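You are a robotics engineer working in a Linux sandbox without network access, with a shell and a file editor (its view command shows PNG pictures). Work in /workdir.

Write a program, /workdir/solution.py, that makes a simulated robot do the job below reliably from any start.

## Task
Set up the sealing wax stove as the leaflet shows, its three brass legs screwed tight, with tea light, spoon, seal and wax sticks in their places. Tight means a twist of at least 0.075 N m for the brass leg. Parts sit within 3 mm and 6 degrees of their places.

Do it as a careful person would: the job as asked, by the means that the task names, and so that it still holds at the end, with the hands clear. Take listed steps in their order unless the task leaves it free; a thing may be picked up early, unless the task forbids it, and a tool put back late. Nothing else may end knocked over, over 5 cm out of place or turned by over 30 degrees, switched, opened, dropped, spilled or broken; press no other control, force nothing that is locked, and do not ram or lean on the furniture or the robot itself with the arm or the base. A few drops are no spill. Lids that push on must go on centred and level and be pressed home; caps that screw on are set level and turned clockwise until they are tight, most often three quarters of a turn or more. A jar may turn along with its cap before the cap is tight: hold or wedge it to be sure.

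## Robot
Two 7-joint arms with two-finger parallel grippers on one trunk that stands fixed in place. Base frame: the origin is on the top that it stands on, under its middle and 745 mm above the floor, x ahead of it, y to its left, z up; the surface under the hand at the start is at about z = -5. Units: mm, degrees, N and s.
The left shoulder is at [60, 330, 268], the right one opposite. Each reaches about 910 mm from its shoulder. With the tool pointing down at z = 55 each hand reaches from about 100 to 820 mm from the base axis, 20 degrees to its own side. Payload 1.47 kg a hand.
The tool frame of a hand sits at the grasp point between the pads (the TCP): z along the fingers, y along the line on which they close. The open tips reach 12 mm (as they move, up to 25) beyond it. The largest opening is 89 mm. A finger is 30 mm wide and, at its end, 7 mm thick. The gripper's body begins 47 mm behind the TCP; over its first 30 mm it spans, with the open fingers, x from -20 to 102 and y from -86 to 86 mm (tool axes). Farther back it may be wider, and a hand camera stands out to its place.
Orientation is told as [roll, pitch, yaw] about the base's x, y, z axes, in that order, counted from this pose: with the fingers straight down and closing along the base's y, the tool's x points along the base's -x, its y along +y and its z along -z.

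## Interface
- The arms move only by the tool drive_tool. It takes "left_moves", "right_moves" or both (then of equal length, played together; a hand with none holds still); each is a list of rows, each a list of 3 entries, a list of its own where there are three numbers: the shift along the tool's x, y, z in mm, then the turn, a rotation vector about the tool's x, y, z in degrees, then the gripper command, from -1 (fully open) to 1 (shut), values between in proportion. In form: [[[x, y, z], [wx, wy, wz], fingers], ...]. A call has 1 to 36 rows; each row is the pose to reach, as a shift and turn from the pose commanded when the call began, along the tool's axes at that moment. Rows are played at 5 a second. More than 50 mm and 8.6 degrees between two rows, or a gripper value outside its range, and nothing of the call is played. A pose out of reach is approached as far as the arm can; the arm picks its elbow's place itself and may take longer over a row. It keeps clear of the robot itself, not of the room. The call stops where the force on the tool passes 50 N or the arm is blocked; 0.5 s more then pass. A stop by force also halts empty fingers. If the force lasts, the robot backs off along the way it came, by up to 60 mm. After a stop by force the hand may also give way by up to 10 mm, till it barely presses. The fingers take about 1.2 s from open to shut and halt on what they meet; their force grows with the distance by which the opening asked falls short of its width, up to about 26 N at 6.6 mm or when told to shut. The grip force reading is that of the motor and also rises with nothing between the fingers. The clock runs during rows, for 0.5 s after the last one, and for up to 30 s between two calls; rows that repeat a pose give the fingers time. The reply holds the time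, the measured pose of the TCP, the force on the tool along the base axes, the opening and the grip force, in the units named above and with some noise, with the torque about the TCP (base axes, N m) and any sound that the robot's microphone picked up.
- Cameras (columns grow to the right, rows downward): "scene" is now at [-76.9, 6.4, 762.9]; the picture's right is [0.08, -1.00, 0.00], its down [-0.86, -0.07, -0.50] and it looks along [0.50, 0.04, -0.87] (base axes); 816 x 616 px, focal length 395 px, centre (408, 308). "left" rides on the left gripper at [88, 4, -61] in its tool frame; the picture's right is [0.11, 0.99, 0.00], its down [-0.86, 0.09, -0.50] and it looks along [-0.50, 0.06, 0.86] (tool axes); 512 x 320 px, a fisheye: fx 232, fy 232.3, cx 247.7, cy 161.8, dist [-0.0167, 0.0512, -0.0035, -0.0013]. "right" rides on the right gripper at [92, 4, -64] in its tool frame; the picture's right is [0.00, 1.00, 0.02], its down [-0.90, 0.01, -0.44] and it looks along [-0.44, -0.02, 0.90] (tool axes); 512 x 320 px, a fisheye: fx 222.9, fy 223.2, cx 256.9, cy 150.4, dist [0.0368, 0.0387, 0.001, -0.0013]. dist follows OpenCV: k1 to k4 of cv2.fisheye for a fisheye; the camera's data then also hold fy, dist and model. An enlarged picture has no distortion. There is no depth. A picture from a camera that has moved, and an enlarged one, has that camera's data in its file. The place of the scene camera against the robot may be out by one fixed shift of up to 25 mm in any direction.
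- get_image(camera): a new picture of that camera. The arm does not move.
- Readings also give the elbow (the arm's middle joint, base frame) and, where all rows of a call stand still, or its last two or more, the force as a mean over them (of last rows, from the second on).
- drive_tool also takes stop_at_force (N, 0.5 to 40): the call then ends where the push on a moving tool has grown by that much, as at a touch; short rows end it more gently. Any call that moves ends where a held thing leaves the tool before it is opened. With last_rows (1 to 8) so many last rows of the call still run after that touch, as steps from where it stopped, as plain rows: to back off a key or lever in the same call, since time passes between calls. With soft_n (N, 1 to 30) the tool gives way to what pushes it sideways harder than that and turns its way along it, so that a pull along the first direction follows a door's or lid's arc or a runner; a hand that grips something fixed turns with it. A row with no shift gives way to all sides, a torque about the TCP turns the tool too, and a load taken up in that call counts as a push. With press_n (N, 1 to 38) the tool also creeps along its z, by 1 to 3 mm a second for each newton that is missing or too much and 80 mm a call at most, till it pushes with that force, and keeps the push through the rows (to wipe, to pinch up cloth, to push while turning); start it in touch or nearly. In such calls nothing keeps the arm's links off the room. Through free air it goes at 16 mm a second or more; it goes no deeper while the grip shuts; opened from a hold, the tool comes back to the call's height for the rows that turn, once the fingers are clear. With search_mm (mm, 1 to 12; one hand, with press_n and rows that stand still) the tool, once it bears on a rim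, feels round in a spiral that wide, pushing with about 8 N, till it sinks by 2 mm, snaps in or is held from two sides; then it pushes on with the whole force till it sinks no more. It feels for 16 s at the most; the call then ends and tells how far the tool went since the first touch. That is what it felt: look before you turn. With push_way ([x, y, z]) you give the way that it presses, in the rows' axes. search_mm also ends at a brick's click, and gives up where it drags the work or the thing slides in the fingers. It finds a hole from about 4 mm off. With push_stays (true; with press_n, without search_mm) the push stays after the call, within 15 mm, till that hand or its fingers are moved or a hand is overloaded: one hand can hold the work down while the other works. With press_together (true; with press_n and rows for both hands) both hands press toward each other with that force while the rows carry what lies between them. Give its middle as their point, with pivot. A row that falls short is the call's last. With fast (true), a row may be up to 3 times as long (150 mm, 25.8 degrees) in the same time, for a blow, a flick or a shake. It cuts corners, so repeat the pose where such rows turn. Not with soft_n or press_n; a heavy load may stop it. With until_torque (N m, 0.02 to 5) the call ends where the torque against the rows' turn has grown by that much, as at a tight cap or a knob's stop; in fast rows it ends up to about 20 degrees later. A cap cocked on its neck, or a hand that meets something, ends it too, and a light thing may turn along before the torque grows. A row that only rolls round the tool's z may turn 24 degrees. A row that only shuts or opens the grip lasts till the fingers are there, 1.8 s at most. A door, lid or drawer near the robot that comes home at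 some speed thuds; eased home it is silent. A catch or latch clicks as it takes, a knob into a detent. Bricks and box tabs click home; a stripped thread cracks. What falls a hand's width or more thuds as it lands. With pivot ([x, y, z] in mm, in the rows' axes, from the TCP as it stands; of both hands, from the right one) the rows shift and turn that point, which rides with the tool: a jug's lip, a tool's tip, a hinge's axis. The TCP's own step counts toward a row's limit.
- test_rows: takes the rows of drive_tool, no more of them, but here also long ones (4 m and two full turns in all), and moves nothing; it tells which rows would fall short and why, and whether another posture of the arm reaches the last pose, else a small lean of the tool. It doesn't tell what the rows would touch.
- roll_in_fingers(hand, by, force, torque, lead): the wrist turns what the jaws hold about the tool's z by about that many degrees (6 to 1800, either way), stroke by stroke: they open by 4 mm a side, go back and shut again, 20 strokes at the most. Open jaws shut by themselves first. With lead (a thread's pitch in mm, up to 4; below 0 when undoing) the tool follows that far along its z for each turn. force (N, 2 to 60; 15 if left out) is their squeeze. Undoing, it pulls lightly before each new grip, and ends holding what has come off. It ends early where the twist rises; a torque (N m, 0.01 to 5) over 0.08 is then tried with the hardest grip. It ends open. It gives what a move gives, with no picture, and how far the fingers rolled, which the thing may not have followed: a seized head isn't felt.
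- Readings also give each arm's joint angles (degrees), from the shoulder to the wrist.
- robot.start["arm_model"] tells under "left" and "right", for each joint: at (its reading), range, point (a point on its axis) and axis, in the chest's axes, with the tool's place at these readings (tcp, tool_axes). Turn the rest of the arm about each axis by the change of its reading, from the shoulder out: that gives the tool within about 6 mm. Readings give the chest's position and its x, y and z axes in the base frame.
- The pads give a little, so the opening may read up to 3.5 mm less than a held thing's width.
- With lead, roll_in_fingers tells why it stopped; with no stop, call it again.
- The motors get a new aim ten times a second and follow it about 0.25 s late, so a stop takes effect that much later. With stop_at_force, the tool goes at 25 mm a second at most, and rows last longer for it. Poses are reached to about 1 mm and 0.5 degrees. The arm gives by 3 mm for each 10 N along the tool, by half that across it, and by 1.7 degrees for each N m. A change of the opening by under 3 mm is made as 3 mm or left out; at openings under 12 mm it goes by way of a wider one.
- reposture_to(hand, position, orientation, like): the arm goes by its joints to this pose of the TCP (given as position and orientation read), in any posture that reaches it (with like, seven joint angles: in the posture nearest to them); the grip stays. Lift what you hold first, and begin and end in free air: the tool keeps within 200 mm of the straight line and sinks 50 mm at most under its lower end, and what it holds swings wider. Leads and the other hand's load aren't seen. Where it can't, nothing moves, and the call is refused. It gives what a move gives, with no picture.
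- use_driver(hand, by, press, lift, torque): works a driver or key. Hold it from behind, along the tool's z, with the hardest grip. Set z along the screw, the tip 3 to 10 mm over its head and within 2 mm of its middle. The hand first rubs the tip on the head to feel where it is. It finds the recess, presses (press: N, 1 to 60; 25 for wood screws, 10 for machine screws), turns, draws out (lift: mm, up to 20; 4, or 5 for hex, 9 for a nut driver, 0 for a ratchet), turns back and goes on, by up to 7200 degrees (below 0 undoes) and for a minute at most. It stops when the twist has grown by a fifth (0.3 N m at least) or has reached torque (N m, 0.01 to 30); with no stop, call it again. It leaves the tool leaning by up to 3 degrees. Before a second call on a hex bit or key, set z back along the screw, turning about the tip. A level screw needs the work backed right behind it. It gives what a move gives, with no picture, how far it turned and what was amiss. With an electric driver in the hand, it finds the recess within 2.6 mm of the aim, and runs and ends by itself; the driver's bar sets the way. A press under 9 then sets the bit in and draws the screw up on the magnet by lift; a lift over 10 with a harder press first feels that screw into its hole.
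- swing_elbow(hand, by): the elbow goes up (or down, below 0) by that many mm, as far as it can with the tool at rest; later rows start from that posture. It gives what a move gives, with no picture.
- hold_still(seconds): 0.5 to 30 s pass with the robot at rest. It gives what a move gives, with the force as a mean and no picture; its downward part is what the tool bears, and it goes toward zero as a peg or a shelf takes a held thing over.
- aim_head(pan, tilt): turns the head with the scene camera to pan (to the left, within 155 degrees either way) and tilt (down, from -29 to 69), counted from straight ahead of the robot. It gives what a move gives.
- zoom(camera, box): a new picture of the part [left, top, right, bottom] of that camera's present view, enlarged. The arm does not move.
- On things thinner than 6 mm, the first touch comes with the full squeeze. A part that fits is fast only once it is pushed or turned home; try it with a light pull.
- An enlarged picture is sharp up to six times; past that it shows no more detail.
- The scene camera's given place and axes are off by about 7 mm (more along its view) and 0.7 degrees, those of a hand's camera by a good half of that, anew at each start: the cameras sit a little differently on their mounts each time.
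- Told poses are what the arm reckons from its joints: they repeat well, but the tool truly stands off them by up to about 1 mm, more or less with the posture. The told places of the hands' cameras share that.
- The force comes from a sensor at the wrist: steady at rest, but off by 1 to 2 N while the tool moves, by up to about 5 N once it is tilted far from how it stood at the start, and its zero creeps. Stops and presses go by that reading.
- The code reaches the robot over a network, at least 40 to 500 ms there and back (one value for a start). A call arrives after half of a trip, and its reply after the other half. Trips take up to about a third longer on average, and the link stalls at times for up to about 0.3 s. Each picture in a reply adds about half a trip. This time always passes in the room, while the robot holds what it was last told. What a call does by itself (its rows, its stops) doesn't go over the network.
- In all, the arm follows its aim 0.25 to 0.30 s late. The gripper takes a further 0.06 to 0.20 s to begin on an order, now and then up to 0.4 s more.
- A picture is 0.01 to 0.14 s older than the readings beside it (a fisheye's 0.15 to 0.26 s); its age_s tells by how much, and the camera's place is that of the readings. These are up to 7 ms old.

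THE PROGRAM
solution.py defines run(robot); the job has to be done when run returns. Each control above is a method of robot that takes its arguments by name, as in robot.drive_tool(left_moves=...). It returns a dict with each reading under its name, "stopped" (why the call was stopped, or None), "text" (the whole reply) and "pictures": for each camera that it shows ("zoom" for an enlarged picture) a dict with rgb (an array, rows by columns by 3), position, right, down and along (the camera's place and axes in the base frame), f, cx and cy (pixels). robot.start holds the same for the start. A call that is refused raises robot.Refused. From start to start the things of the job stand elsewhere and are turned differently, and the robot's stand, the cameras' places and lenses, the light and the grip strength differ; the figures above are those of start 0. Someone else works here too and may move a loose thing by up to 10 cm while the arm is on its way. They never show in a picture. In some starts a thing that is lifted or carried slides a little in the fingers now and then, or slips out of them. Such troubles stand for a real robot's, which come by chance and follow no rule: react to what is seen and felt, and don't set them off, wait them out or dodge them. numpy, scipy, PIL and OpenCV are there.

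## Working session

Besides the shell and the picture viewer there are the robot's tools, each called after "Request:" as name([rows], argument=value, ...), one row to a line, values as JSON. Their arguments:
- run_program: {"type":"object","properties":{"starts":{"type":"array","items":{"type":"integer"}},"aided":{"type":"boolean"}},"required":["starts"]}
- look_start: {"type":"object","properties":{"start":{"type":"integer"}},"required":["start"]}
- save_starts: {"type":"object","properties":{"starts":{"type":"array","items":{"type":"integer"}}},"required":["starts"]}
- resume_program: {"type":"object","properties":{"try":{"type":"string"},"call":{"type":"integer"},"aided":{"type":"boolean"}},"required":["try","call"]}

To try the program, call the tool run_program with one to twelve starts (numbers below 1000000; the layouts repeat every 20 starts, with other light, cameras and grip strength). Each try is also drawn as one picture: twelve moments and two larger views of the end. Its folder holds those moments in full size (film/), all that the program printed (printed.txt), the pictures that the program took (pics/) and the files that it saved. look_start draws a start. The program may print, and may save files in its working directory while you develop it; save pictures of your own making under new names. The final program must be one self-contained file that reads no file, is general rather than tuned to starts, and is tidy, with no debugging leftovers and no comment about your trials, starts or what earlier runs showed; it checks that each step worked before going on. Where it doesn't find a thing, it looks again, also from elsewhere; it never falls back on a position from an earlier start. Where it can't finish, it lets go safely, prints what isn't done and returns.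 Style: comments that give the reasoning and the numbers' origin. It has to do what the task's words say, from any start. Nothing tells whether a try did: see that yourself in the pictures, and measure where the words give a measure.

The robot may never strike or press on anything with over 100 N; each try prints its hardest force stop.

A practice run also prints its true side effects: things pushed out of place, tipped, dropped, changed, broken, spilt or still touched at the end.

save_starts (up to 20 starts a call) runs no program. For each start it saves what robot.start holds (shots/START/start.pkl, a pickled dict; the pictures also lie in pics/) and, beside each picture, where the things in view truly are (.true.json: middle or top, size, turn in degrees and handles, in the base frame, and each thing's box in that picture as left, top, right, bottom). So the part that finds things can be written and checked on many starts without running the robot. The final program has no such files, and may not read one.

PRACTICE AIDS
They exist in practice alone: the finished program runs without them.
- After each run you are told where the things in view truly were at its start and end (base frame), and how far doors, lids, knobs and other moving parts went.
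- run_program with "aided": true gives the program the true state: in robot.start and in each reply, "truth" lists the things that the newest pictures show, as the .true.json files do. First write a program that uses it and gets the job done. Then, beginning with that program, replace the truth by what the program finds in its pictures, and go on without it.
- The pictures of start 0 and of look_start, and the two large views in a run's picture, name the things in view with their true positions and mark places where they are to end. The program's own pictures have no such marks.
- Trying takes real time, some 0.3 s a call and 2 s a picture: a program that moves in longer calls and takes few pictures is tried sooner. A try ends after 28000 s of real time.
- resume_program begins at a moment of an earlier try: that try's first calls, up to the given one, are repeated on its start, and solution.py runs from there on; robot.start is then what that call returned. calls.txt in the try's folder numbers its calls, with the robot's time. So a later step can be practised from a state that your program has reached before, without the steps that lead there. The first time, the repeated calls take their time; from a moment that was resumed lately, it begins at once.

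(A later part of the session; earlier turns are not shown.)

Request:
run_program(starts=[120,121,123,124,126,128,129,132,133,135,136,139], aided=true)

```text
start 120: the program ran to its end; ended at 1920 s after 676 calls; force stops 0; side effects: none; picture: runs/014_start120/film.png
truly, at the start (base frame, mm): red wax stick middle [274.0, -246.0, 47.0], turned -91.0 degrees; blue wax stick middle [304.0, -191.0, 47.0], turned 164.0 degrees; tea light middle [526.0, 145.0, 15.0], turned 70.0 degrees; wooden stove ring middle [424.0, 332.0, 12.0], turned 74.0 degrees; melting spoon middle [391.0, -131.0, 20.0], turned -2.0 degrees; seal stamp middle [208.0, -198.0, 46.0], turned 1.0 degrees; brass leg middle [231.0, 273.0, 10.0], turned 170.0 degrees; brass leg middle [277.0, 126.0, 15.0], turned 58.0 degrees; brass leg middle [264.0, -38.0, 15.0], turned 82.0 degrees; marble stove base middle [362.0, 31.0, 50.0], turned -96.0 degrees; green project board middle [382.0, 29.0, 8.0], turned -96.0 degrees; leaflet middle [650.0, 1.0, 128.0], turned -96.0 degrees
truly, at the end (base frame, mm): red wax stick middle [392.0, -26.0, 54.0], turned 85.0 degrees; blue wax stick middle [388.0, -60.0, 54.0], turned 84.0 degrees; tea light middle [367.0, 79.0, 30.0], turned -102.0 degrees; wooden stove ring middle [367.0, 80.0, 79.0], turned -96.0 degrees; melting spoon middle [363.0, 41.0, 83.0], turned -96.0 degrees; seal stamp middle [327.0, -42.0, 61.0], turned -123.0 degrees; brass leg middle [335.0, 65.0, 56.0], turned 141.0 degrees; brass leg middle [395.0, 59.0, 56.0], turned -24.0 degrees; brass leg middle [370.0, 114.0, 56.0], turned -103.0 degrees; marble stove base middle [362.0, 32.0, 50.0], turned -96.0 degrees; green project board middle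 [382.0, 29.0, 8.0], turned -96.0 degrees; leaflet middle [650.0, 1.0, 128.0], turned -96.0 degrees

start 121: the program ran to its end; ended at 2102 s after 846 calls; force stops 0; side effects: none; picture: runs/014_start121/film.png
truly, at the start (base frame, mm): red wax stick middle [249.0, -211.0, 39.0], turned 6.0 degrees; blue wax stick middle [247.0, -252.0, 39.0], turned 87.0 degrees; tea light middle [297.0, 175.0, 9.0], turned 55.0 degrees; wooden stove ring middle [466.0, 296.0, 6.0], turned -58.0 degrees; melting spoon middle [367.0, -174.0, 14.0], turned 116.0 degrees; seal stamp middle [207.0, 6.0, 38.0], turned 130.0 degrees; brass leg middle [253.0, 344.0, 2.0], turned 88.0 degrees; brass leg middle [231.0, 110.0, 8.0], turned -150.0 degrees; brass leg middle [170.0, 241.0, -3.0], turned 179.0 degrees; marble stove base middle [317.0, 11.0, 41.0], turned -93.0 degrees; green project board middle [335.0, 10.0, 2.0], turned -93.0 degrees; leaflet middle [609.0, -5.0, 123.0], turned -94.0 degrees
truly, at the end (base frame, mm): red wax stick middle [347.0, -42.0, 45.0], turned -91.0 degrees; blue wax stick middle [346.0, -74.0, 45.0], turned -3.0 degrees; tea light middle [320.0, 56.0, 23.0], turned 64.0 degrees; wooden stove ring middle [319.0, 56.0, 68.0], turned 147.0 degrees; melting spoon middle [317.0, 19.0, 73.0], turned -92.0 degrees; seal stamp middle [287.0, -60.0, 52.0], turned 4.0 degrees; brass leg middle [290.0, 41.0, 47.0], turned 61.0 degrees; brass leg middle [321.0, 88.0, 47.0], turned 163.0 degrees; brass leg middle [346.0, 38.0, 47.0], turned 61.0 degrees; marble stove base middle [317.0, 11.0, 41.0], turned -93.0 degrees; green project board middle [335.0, 10.0, 2.0], turned -93.0 degrees; leaflet middle [609.0, -5.0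, 123.0], turned -94.0 degrees

start 123: the program crashed; ended at 875 s after 308 calls; force stops 0; side effects: wax leg1 is still touched; picture: runs/014_start123/film.png
truly, at the start (base frame, mm): red wax stick middle [261.0, -280.0, 42.0], turned -5.0 degrees; blue wax stick middle [256.0, -238.0, 42.0], turned -78.0 degrees; tea light middle [390.0, -3.0, 12.0], turned -141.0 degrees; wooden stove ring middle [325.0, 293.0, 9.0], turned 168.0 degrees; melting spoon middle [404.0, -189.0, 17.0], turned 160.0 degrees; seal stamp middle [178.0, -9.0, 41.0], turned -75.0 degrees; brass leg middle [228.0, 280.0, 12.0], turned 48.0 degrees; brass leg middle [92.0, 93.0, 0.0], turned 167.0 degrees; brass leg middle [182.0, 88.0, 12.0], turned -88.0 degrees; leaflet middle [571.0, 50.0, 126.0], turned -85.0 degrees; marble stove base middle [288.0, -6.0, 45.0], turned -84.0 degrees; green project board middle [307.0, -4.0, 6.0], turned -84.0 degrees
truly, at the end (base frame, mm): red wax stick middle [261.0, -280.0, 42.0], turned -5.0 degrees; blue wax stick middle [256.0, -238.0, 42.0], turned -78.0 degrees; tea light middle [390.0, -3.0, 12.0], turned -141.0 degrees; wooden stove ring middle [325.0, 293.0, 9.0], turned 168.0 degrees; melting spoon middle [404.0, -189.0, 17.0], turned 160.0 degrees; seal stamp middle [178.0, -9.0, 41.0], turned -75.0 degrees; brass leg middle [280.0, 73.0, 51.0], turned 162.0 degrees; brass leg middle [93.0, 103.0, 82.0], turned 167.0 degrees; brass leg middle [313.0, 27.0, 51.0], turned -151.0 degrees; marble stove base middle [288.0, -5.0, 45.0], turned -84.0 degrees; green project board middle [307.0, -4.0, 6.0], turned -84.0 degrees
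Traceback (most recent call last):
  File "solution.py", line 1742, in run
    advance(bench, thing)
    ~~~~~~~^^^^^^^^^^^^^^
  File "solution.py", line 1729, in advance
    elif not set_aside(bench, thing, holds):
             ~~~~~~~~~^^^^^^^^^^^^^^^^^^^^^
  File "solution.py", line 1714, in set_aside
    put(bench, choice[1], choice[4], goals, False)
    ~~~^^^^^^^^^^^^^^^^^^^^^^^^^^^^^^^^^^^^^^^^^^^
  File "solution.py", line 1628, in put
    arm.travel(q, way, level=type(thing) is Spoon)
    ~~~~~~~~~~^^^^^^^^^^^^^^^^^^^^^^^^^^^^^^^^^^^^
  File "solution.py", line 409, in travel
    path, stuck = self.path_to(goal, level), 0
                  ~~~~~~~~~~~~^^^^^^^^^^^^^
  File "solution.py", line 400, in path_to
    raise Trouble(f"no clear way for the {self.hand} arm")
<run_path>.Trouble: no clear way for the left arm

During handling of the above exception, another exception occurred:

Traceback (most recent call last):
  File "solution.py", line 1747, in run
    put(bench, arm, arm.opening, spot_goals(bench, arm.held, True), False)
    ~~~^^^^^^^^^^^^^^^^^^^^^^^^^^^^^^^^^^^^^^^^^^^^^^^^^^^^^^^^^^^^^^^^^^^
  File "solution.py", line 1628, in put
    arm.travel(q, way, level=type(thing) is Spoon)
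    ~~~~~~~~~~^^^^^^^^^^^^^^^^^^^^^^^^^^^^^^^^^^^^
  File "solution.py", line 409, in travel
    path, stuck = self.path_to(goal, level), 0
                  ~~~~~~~~~~~~^^^^^^^^^^^^^
  File "solution.py", line 400, in path_to
    raise Trouble(f"no clear way for the {self.hand} arm")
<run_path>.Trouble: no clear way for the left arm

start 124: the program crashed; ended at 0 s after 0 calls; force stops 0; side effects: none; picture: runs/014_start124/film.png
truly, at the start (base frame, mm): red wax stick middle [255.0, -284.0, 47.0], turned 179.0 degrees; blue wax stick middle [234.0, -327.0, 47.0], turned 23.0 degrees; tea light middle [473.0, -100.0, 17.0], turned 164.0 degrees; wooden stove ring middle [369.0, 279.0, 10.0], turned -60.0 degrees; melting spoon middle [378.0, -245.0, 22.0], turned 98.0 degrees; seal stamp middle [212.0, -60.0, 46.0], turned 72.0 degrees; brass leg middle [261.0, 228.0, 17.0], turned -18.0 degrees; brass leg middle [140.0, -96.0, 6.0], turned 7.0 degrees; brass leg middle [199.0, 10.0, 17.0], turned -27.0 degrees; marble stove base middle [306.0, -57.0, 49.0], turned -89.0 degrees; leaflet middle [595.0, -51.0, 131.0], turned -89.0 degrees; green project board middle [325.0, -57.0, 11.0], turned -89.0 degrees
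truly, at the end (base frame, mm): red wax stick middle [255.0, -284.0, 47.0], turned 179.0 degrees; blue wax stick middle [234.0, -327.0, 47.0], turned 23.0 degrees; tea light middle [473.0, -100.0, 17.0], turned 164.0 degrees; wooden stove ring middle [369.0, 279.0, 10.0], turned -60.0 degrees; melting spoon middle [378.0, -245.0, 22.0], turned 98.0 degrees; seal stamp middle [212.0, -60.0, 46.0], turned 72.0 degrees; brass leg middle [261.0, 228.0, 17.0], turned -18.0 degrees; brass leg middle [140.0, -96.0, 6.0], turned 7.0 degrees; brass leg middle [199.0, 10.0, 17.0], turned -27.0 degrees; marble stove base middle [306.0, -57.0, 49.0], turned -89.0 degrees; leaflet middle [595.0, -51.0, 131.0], turned -89.0 degrees; green project board middle [325.0, -57.0, 11.0], turned -89.0 degrees
Traceback (most recent call last):
  File "solution.py", line 1736, in run
    bench.set_up()
    ~~~~~~~~~~~~^^
  File "solution.py", line 1236, in set_up
    self.lay_out(spot_base(view, rough_base(view)), USUAL_SCALE)
                                 ~~~~~~~~~~^^^^^^
  File "solution.py", line 1089, in rough_base
    raise Trouble("the green board is not in view")
<run_path>.Trouble: the green board is not in view

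start 126: the program crashed; ended at 282 s after 97 calls; force stops 0; side effects: wax leg0 is still touched; picture: runs/014_start126/film.png
truly, at the start (base frame, mm): red wax stick middle [266.0, -327.0, 42.0], turned -2.0 degrees; blue wax stick middle [275.0, -351.0, 42.0], turned 98.0 degrees; tea light middle [441.0, -79.0, 10.0], turned 53.0 degrees; wooden stove ring middle [396.0, 205.0, 7.0], turned -109.0 degrees; melting spoon middle [383.0, -265.0, 15.0], turned 26.0 degrees; seal stamp middle [221.0, -288.0, 41.0], turned -76.0 degrees; brass leg middle [234.0, 159.0, 10.0], turned 139.0 degrees; brass leg middle [226.0, -153.0, 10.0], turned 127.0 degrees; brass leg middle [163.0, -17.0, -2.0], turned -91.0 degrees; leaflet middle [618.0, -49.0, 123.0], turned -84.0 degrees; marble stove base middle [330.0, -77.0, 44.0], turned -84.0 degrees; green project board middle [350.0, -75.0, 3.0], turned -84.0 degrees
truly, at the end (base frame, mm): red wax stick middle [266.0, -327.0, 42.0], turned -2.0 degrees; blue wax stick middle [275.0, -351.0, 42.0], turned 98.0 degrees; tea light middle [441.0, -79.0, 10.0], turned 53.0 degrees; wooden stove ring middle [396.0, 205.0, 7.0], turned -109.0 degrees; melting spoon middle [383.0, -265.0, 15.0], turned 26.0 degrees; seal stamp middle [221.0, -288.0, 41.0], turned -76.0 degrees; brass leg middle [467.0, 45.0, 263.0], turned 139.0 degrees; brass leg middle [227.0, -152.0, 10.0], turned 39.0 degrees; brass leg middle [163.0, -17.0, -2.0], turned -91.0 degrees; leaflet middle [618.0, -49.0, 123.0], turned -84.0 degrees; marble stove base middle [330.0, -77.0, 44.0], turned -84.0 degrees; green project board middle [350.0, -75.0, 3.0], turned -84.0 degrees
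Traceback (most recent call last):
  File "solution.py", line 1747, in run
    put(bench, arm, arm.opening, spot_goals(bench, arm.held, True), False)
    ~~~^^^^^^^^^^^^^^^^^^^^^^^^^^^^^^^^^^^^^^^^^^^^^^^^^^^^^^^^^^^^^^^^^^^
  File "solution.py", line 1628, in put
    arm.travel(q, way, level=type(thing) is Spoon)
    ~~~~~~~~~~^^^^^^^^^^^^^^^^^^^^^^^^^^^^^^^^^^^^
  File "solution.py", line 423, in travel
    reply = self.call("reposture_to", hand=self.hand, position=self.aim[:3, 3].tolist(),
  File "solution.py", line 456, in call
    reply = self.bench.call(name, **arguments)
  File "solution.py", line 1162, in call
    raise Trouble(str(refusal)) from None
<run_path>.Trouble: it found no way there; nothing moved

start 128: the program crashed; ended at 495 s after 197 calls; force stops 0; side effects: wax leg0 is still touched; picture: runs/014_start128/film.png
truly, at the start (base frame, mm): red wax stick middle [189.0, -228.0, 42.0], turned -3.0 degrees; blue wax stick middle [201.0, -293.0, 42.0], turned 91.0 degrees; tea light middle [426.0, 57.0, 11.0], turned -3.0 degrees; wooden stove ring middle [313.0, 339.0, 4.0], turned 92.0 degrees; melting spoon middle [387.0, -196.0, 11.0], turned -106.0 degrees; seal stamp middle [83.0, -27.0, 4.0], turned 90.0 degrees; brass leg middle [158.0, 240.0, 11.0], turned -179.0 degrees; brass leg middle [196.0, 13.0, 11.0], turned 160.0 degrees; brass leg middle [155.0, -124.0, 11.0], turned -98.0 degrees; leaflet middle [566.0, -18.0, 125.0], turned -90.0 degrees; marble stove base middle [271.0, 0.0, 44.0], turned -91.0 degrees; green project board middle [290.0, 0.0, 5.0], turned -91.0 degrees
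truly, at the end (base frame, mm): red wax stick middle [189.0, -228.0, 42.0], turned -3.0 degrees; blue wax stick middle [201.0, -293.0, 42.0], turned 91.0 degrees; tea light middle [426.0, 57.0, 11.0], turned -3.0 degrees; wooden stove ring middle [313.0, 339.0, 4.0], turned 92.0 degrees; melting spoon middle [387.0, -196.0, 11.0], turned -106.0 degrees; seal stamp middle [83.0, -27.0, 4.0], turned 90.0 degrees; brass leg middle [485.0, 234.0, 247.0], turned 154.0 degrees; brass leg middle [196.0, 13.0, 11.0], turned 160.0 degrees; brass leg middle [155.0, -124.0, 11.0], turned -98.0 degrees; leaflet middle [566.0, -18.0, 125.0], turned -90.0 degrees; marble stove base middle [271.0, 0.0, 44.0], turned -91.0 degrees; green project board middle [290.0, 0.0, 5.0], turned -91.0 degrees
Traceback (most recent call last):
  File "solution.py", line 1747, in run
    put(bench, arm, arm.opening, spot_goals(bench, arm.held, True), False)
    ~~~^^^^^^^^^^^^^^^^^^^^^^^^^^^^^^^^^^^^^^^^^^^^^^^^^^^^^^^^^^^^^^^^^^^
  File "solution.py", line 1628, in put
    arm.travel(q, way, level=type(thing) is Spoon)
    ~~~~~~~~~~^^^^^^^^^^^^^^^^^^^^^^^^^^^^^^^^^^^^
  File "solution.py", line 423, in travel
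    reply = self.call("reposture_to", hand=self.hand, position=self.aim[:3, 3].tolist(),
  File "solution.py", line 456, in call
    reply = self.bench.call(name, **arguments)
  File "solution.py", line 1162, in call
    raise Trouble(str(refusal)) from None
<run_path>.Trouble: it found no way there; nothing moved

start 129: the program ran to its end; ended at 1989 s after 797 calls; force stops 0; side effects: none; picture: runs/014_start129/film.png
truly, at the start (base frame, mm): red wax stick middle [287.0, -287.0, 49.0], turned 95.0 degrees; blue wax stick middle [292.0, -330.0, 49.0], turned 95.0 degrees; tea light middle [376.0, 118.0, 18.0], turned -13.0 degrees; wooden stove ring middle [371.0, 270.0, 15.0], turned -116.0 degrees; melting spoon middle [388.0, -257.0, 22.0], turned 66.0 degrees; seal stamp middle [157.0, -246.0, 10.0], turned -85.0 degrees; brass leg middle [188.0, 179.0, 17.0], turned -23.0 degrees; brass leg middle [224.0, 6.0, 17.0], turned 74.0 degrees; brass leg middle [158.0, 69.0, 5.0], turned 74.0 degrees; leaflet middle [616.0, -11.0, 131.0], turned -83.0 degrees; marble stove base middle [324.0, -43.0, 52.0], turned -85.0 degrees; green project board middle [343.0, -42.0, 11.0], turned -85.0 degrees
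truly, at the end (base frame, mm): red wax stick middle [364.0, -94.0, 56.0], turned -172.0 degrees; blue wax stick middle [368.0, -128.0, 56.0], turned -85.0 degrees; tea light middle [319.0, 3.0, 32.0], turned -21.0 degrees; wooden stove ring middle [320.0, 3.0, 81.0], turned -85.0 degrees; melting spoon middle [323.0, -35.0, 85.0], turned -85.0 degrees; seal stamp middle [303.0, -123.0, 63.0], turned -9.0 degrees; brass leg middle [351.0, -11.0, 58.0], turned -173.0 degrees; brass leg middle [291.0, -16.0, 58.0], turned 81.0 degrees; brass leg middle [316.0, 38.0, 58.0], turned 43.0 degrees; marble stove base middle [324.0, -43.0, 52.0], turned -85.0 degrees; green project board middle [343.0, -42.0, 11.0], turned -85.0 degrees; leaflet middle [616.0, -11.0, 131.0], turned -83.0 degrees

start 132: the program crashed; ended at 922 s after 336 calls; force stops 0; side effects: wax leg1 is still touched; picture: runs/014_start132/film.png
truly, at the start (base frame, mm): red wax stick middle [200.0, -226.0, 45.0], turned 89.0 degrees; blue wax stick middle [201.0, -184.0, 45.0], turned 89.0 degrees; tea light middle [424.0, 164.0, 13.0], turned 39.0 degrees; wooden stove ring middle [363.0, 303.0, 11.0], turned 127.0 degrees; melting spoon middle [387.0, 27.0, 13.0], turned -123.0 degrees; seal stamp middle [138.0, 196.0, 44.0], turned -40.0 degrees; brass leg middle [214.0, 344.0, 13.0], turned -106.0 degrees; brass leg middle [57.0, 41.0, 1.0], turned 163.0 degrees; brass leg middle [153.0, -130.0, 13.0], turned 122.0 degrees; leaflet middle [554.0, 45.0, 127.0], turned -92.0 degrees; marble stove base middle [264.0, 51.0, 47.0], turned -91.0 degrees; green project board middle [283.0, 50.0, 7.0], turned -91.0 degrees
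truly, at the end (base frame, mm): red wax stick middle [200.0, -226.0, 45.0], turned 89.0 degrees; blue wax stick middle [201.0, -184.0, 45.0], turned 89.0 degrees; tea light middle [423.0, 164.0, 13.0], turned 39.0 degrees; wooden stove ring middle [363.0, 303.0, 11.0], turned 127.0 degrees; melting spoon middle [387.0, 27.0, 13.0], turned -123.0 degrees; seal stamp middle [138.0, 196.0, 44.0], turned -40.0 degrees; brass leg middle [293.0, 80.0, 53.0], turned -132.0 degrees; brass leg middle [391.0, 41.0, 219.0], turned -133.0 degrees; brass leg middle [264.0, 131.0, 53.0], turned 43.0 degrees; leaflet middle [554.0, 45.0, 127.0], turned -92.0 degrees; marble stove base middle [263.0, 51.0, 47.0], turned -91.0 degrees; green project board middle [283.0, 50.0, 7.0], turned -91.0 degrees
Traceback (most recent call last):
  File "solution.py", line 1747, in run
    put(bench, arm, arm.opening, spot_goals(bench, arm.held, True), False)
    ~~~^^^^^^^^^^^^^^^^^^^^^^^^^^^^^^^^^^^^^^^^^^^^^^^^^^^^^^^^^^^^^^^^^^^
  File "solution.py", line 1628, in put
    arm.travel(q, way, level=type(thing) is Spoon)
    ~~~~~~~~~~^^^^^^^^^^^^^^^^^^^^^^^^^^^^^^^^^^^^
  File "solution.py", line 423, in travel
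    reply = self.call("reposture_to", hand=self.hand, position=self.aim[:3, 3].tolist(),
  File "solution.py", line 456, in call
    reply = self.bench.call(name, **arguments)
  File "solution.py", line 1162, in call
    raise Trouble(str(refusal)) from None
<run_path>.Trouble: it found no way there; nothing moved

start 133: the program ran to its end; ended at 2937 s after 1199 calls; force stops 0; side effects: none; picture: runs/014_start133/film.png
truly, at the start (base frame, mm): red wax stick middle [237.0, -300.0, 43.0], turned 79.0 degrees; blue wax stick middle [216.0, -331.0, 43.0], turned 179.0 degrees; tea light middle [385.0, 23.0, 11.0], turned 99.0 degrees; wooden stove ring middle [300.0, 278.0, 7.0], turned 72.0 degrees; melting spoon middle [301.0, -222.0, 16.0], turned 13.0 degrees; seal stamp middle [165.0, -239.0, 42.0], turned 36.0 degrees; brass leg middle [237.0, 297.0, -1.0], turned -149.0 degrees; brass leg middle [218.0, -69.0, 11.0], turned 150.0 degrees; brass leg middle [250.0, 74.0, 11.0], turned -125.0 degrees; marble stove base middle [296.0, -57.0, 46.0], turned -90.0 degrees; leaflet middle [585.0, -54.0, 124.0], turned -90.0 degrees; green project board middle [316.0, -56.0, 4.0], turned -90.0 degrees
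truly, at the end (base frame, mm): red wax stick middle [238.0, -300.0, 43.0], turned 79.0 degrees; blue wax stick middle [216.0, -331.0, 43.0], turned 179.0 degrees; tea light middle [296.0, -10.0, 26.0], turned -6.0 degrees; wooden stove ring middle [295.0, -8.0, 66.0], turned 40.0 degrees; melting spoon middle [300.0, -50.0, 76.0], turned -100.0 degrees; seal stamp middle [165.0, -239.0, 42.0], turned 36.0 degrees; brass leg middle [237.0, 297.0, -1.0], turned -149.0 degrees; brass leg middle [265.0, -26.0, 52.0], turned 156.0 degrees; brass leg middle [295.0, 26.0, 52.0], turned 65.0 degrees; leaflet middle [585.0, -54.0, 124.0], turned -90.0 degrees; marble stove base middle [296.0, -57.0, 46.0], turned -90.0 degrees; green project board middle [316.0, -56.0, 4.0], turned -90.0 degrees

start 135: the program crashed; ended at 505 s after 187 calls; force stops 0; side effects: wax leg2 is still touched; picture: runs/014_start135/film.png
truly, at the start (base frame, mm): red wax stick middle [256.0, -249.0, 41.0], turned -2.0 degrees; blue wax stick middle [257.0, -207.0, 41.0], turned 82.0 degrees; tea light middle [405.0, 68.0, 10.0], turned -43.0 degrees; wooden stove ring middle [351.0, 324.0, 7.0], turned -76.0 degrees; melting spoon middle [430.0, -51.0, 9.0], turned -106.0 degrees; seal stamp middle [268.0, 166.0, 40.0], turned 57.0 degrees; brass leg middle [218.0, 335.0, 10.0], turned -26.0 degrees; brass leg middle [155.0, 245.0, -2.0], turned 23.0 degrees; brass leg middle [238.0, 38.0, 10.0], turned 89.0 degrees; marble stove base middle [315.0, 26.0, 43.0], turned -90.0 degrees; green project board middle [335.0, 25.0, 3.0], turned -90.0 degrees; leaflet middle [612.0, 11.0, 124.0], turned -90.0 degrees
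truly, at the end (base frame, mm): red wax stick middle [256.0, -249.0, 41.0], turned -2.0 degrees; blue wax stick middle [256.0, -207.0, 41.0], turned 82.0 degrees; tea light middle [405.0, 68.0, 10.0], turned -43.0 degrees; wooden stove ring middle [351.0, 324.0, 7.0], turned -76.0 degrees; melting spoon middle [430.0, -51.0, 9.0], turned -107.0 degrees; seal stamp middle [268.0, 166.0, 40.0], turned 57.0 degrees; brass leg middle [217.0, 334.0, 10.0], turned -115.0 degrees; brass leg middle [316.0, 106.0, 50.0], turned -150.0 degrees; brass leg middle [221.0, 47.0, 89.0], turned 177.0 degrees; marble stove base middle [315.0, 26.0, 43.0], turned -90.0 degrees; green project board middle [335.0, 25.0, 3.0], turned -90.0 degrees; leaflet middle [612.0, 11.0, 124.0], turned -90.0 degrees
Traceback (most recent call last):
  File "solution.py", line 1742, in run
    advance(bench, thing)
    ~~~~~~~^^^^^^^^^^^^^^
  File "solution.py", line 1729, in advance
    elif not set_aside(bench, thing, holds):
             ~~~~~~~~~^^^^^^^^^^^^^^^^^^^^^
  File "solution.py", line 1714, in set_aside
    put(bench, choice[1], choice[4], goals, False)
    ~~~^^^^^^^^^^^^^^^^^^^^^^^^^^^^^^^^^^^^^^^^^^^
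  File "solution.py", line 1628, in put
    arm.travel(q, way, level=type(thing) is Spoon)
    ~~~~~~~~~~^^^^^^^^^^^^^^^^^^^^^^^^^^^^^^^^^^^^
  File "solution.py", line 409, in travel
    path, stuck = self.path_to(goal, level), 0
                  ~~~~~~~~~~~~^^^^^^^^^^^^^
  File "solution.py", line 400, in path_to
    raise Trouble(f"no clear way for the {self.hand} arm")
<run_path>.Trouble: no clear way for the right arm

During handling of the above exception, another exception occurred:

Traceback (most recent call last):
  File "solution.py", line 1747, in run
    put(bench, arm, arm.opening, spot_goals(bench, arm.held, True), False)
    ~~~^^^^^^^^^^^^^^^^^^^^^^^^^^^^^^^^^^^^^^^^^^^^^^^^^^^^^^^^^^^^^^^^^^^
  File "solution.py", line 1628, in put
    arm.travel(q, way, level=type(thing) is Spoon)
    ~~~~~~~~~~^^^^^^^^^^^^^^^^^^^^^^^^^^^^^^^^^^^^
  File "solution.py", line 409, in travel
    path, stuck = self.path_to(goal, level), 0
                  ~~~~~~~~~~~~^^^^^^^^^^^^^
  File "solution.py", line 400, in path_to
    raise Trouble(f"no clear way for the {self.hand} arm")
<run_path>.Trouble: no clear way for the right arm

start 136: the program crashed; ended at 1179 s after 396 calls; force stops 0; side effects: wax leg1 is still touched; picture: runs/014_start136/film.png
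truly, at the start (base frame, mm): red wax stick middle [225.0, -414.0, 49.0], turned -4.0 degrees; blue wax stick middle [207.0, -374.0, 49.0], turned 168.0 degrees; tea light middle [392.0, 65.0, 18.0], turned -29.0 degrees; wooden stove ring middle [479.0, 106.0, 15.0], turned -21.0 degrees; melting spoon middle [311.0, -368.0, 17.0], turned -172.0 degrees; seal stamp middle [193.0, -441.0, 48.0], turned 73.0 degrees; brass leg middle [239.0, 93.0, 18.0], turned -31.0 degrees; brass leg middle [160.0, -110.0, 11.0], turned 179.0 degrees; brass leg middle [141.0, -269.0, 11.0], turned 178.0 degrees; leaflet middle [600.0, -173.0, 131.0], turned -96.0 degrees; marble stove base middle [312.0, -142.0, 52.0], turned -96.0 degrees; green project board middle [332.0, -145.0, 11.0], turned -96.0 degrees
truly, at the end (base frame, mm): red wax stick middle [225.0, -414.0, 49.0], turned -4.0 degrees; blue wax stick middle [207.0, -374.0, 49.0], turned 168.0 degrees; tea light middle [392.0, 65.0, 18.0], turned -29.0 degrees; wooden stove ring middle [479.0, 106.0, 15.0], turned -21.0 degrees; melting spoon middle [311.0, -368.0, 17.0], turned -172.0 degrees; seal stamp middle [193.0, -441.0, 48.0], turned 73.0 degrees; brass leg middle [320.0, -62.0, 58.0], turned -124.0 degrees; brass leg middle [168.0, -136.0, 141.0], turned -5.0 degrees; brass leg middle [344.0, -116.0, 58.0], turned 114.0 degrees; marble stove base middle [312.0, -142.0, 52.0], turned -96.0 degrees; green project board middle [332.0, -145.0, 11.0], turned -96.0 degrees; leaflet middle [600.0, -173.0, 131.0], turned -96.0 degrees
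Traceback (most recent call last):
  File "solution.py", line 1747, in run
    put(bench, arm, arm.opening, spot_goals(bench, arm.held, True), False)
    ~~~^^^^^^^^^^^^^^^^^^^^^^^^^^^^^^^^^^^^^^^^^^^^^^^^^^^^^^^^^^^^^^^^^^^
  File "solution.py", line 1628, in put
    arm.travel(q, way, level=type(thing) is Spoon)
    ~~~~~~~~~~^^^^^^^^^^^^^^^^^^^^^^^^^^^^^^^^^^^^
  File "solution.py", line 423, in travel
    reply = self.call("reposture_to", hand=self.hand, position=self.aim[:3, 3].tolist(),
  File "solution.py", line 456, in call
    reply = self.bench.call(name, **arguments)
  File "solution.py", line 1162, in call
    raise Trouble(str(refusal)) from None
<run_path>.Trouble: it found no way there; nothing moved

start 139: the program ran to its end; ended at 2186 s after 1076 calls; force stops 0; side effects: wax leg2 was dropped, not set down; picture: runs/014_start139/film.png
truly, at the start (base frame, mm): red wax stick middle [207.0, -303.0, 42.0], turned -89.0 degrees; blue wax stick middle [209.0, -262.0, 42.0], turned 88.0 degrees; tea light middle [386.0, 56.0, 12.0], turned 152.0 degrees; wooden stove ring middle [297.0, 225.0, 10.0], turned 131.0 degrees; melting spoon middle [358.0, -148.0, 17.0], turned -94.0 degrees; seal stamp middle [174.0, -14.0, 41.0], turned 126.0 degrees; brass leg middle [202.0, 298.0, 1.0], turned 103.0 degrees; brass leg middle [193.0, 103.0, 12.0], turned 51.0 degrees; brass leg middle [192.0, 190.0, 12.0], turned 3.0 degrees; marble stove base middle [273.0, -40.0, 44.0], turned -92.0 degrees; leaflet middle [564.0, 24.0, 126.0], turned -93.0 degrees; green project board middle [292.0, -40.0, 6.0], turned -92.0 degrees
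truly, at the end (base frame, mm): red wax stick middle [304.0, -92.0, 48.0], turned -92.0 degrees; blue wax stick middle [303.0, -124.0, 48.0], turned -3.0 degrees; tea light middle [275.0, 5.0, 26.0], turned 162.0 degrees; wooden stove ring middle [273.0, 9.0, 56.0], turned 150.0 degrees; melting spoon middle [273.0, -41.0, 69.0], turned -92.0 degrees; seal stamp middle [245.0, -110.0, 55.0], turned 1.0 degrees; brass leg middle [162.0, 530.0, 1.0], turned 35.0 degrees; brass leg middle [276.0, 37.0, 50.0], turned 17.0 degrees; brass leg middle [360.0, 98.0, 12.0], turned 168.0 degrees; marble stove base middle [273.0, -39.0, 44.0], turned -92.0 degrees; green project board middle [292.0, -40.0, 6.0], turned -92.0 degrees; leaflet middle [564.0, 24.0, 126.0], turned -93.0 degrees
```

```bash
cd /workdir && ls && ls src exp && wc -l src/* && cat mk.sh && ls -d */ | head -30
```

```text
__pycache__
calib.pkl
dev.py
ed.py
exp
mk.sh
mont.py
old
pics
runs
shots
show.py
solution.py
src
start0
v1.py
v2.py
v3.py
v4.py
v5.py
v6.py
v7.py
v8.py
w1.py
w2.py
w3.py
exp:
basic.py
e1.py
e2.py
e3.py
e4.py
e5.py
e6.py
hooks.py
start.py
tb.py

src:
arm.py
bench.py
body.py
calib.py
job.py
kin.py
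parts.py
room.py
view.py
  254 src/arm.py
  261 src/bench.py
   52 src/body.py
   73 src/calib.py
  346 src/job.py
  131 src/kin.py
  332 src/parts.py
   71 src/room.py
  232 src/view.py
 1752 total
#!/bin/sh
# ./mk.sh -> dev build with hooks; ./mk.sh final -> DEV lines stripped
cd /workdir; F="src/kin.py src/body.py src/room.py src/arm.py src/view.py src/parts.py src/calib.py src/bench.py src/job.py"
if [ "$1" = final ]; then cat $F | grep -v '# DEV$' > solution.py; else cat $F exp/hooks.py "$@" > solution.py; fi
python -m py_compile solution.py; wc -l solution.py
__pycache__/
exp/
old/
pics/
runs/
shots/
src/
start0/
```

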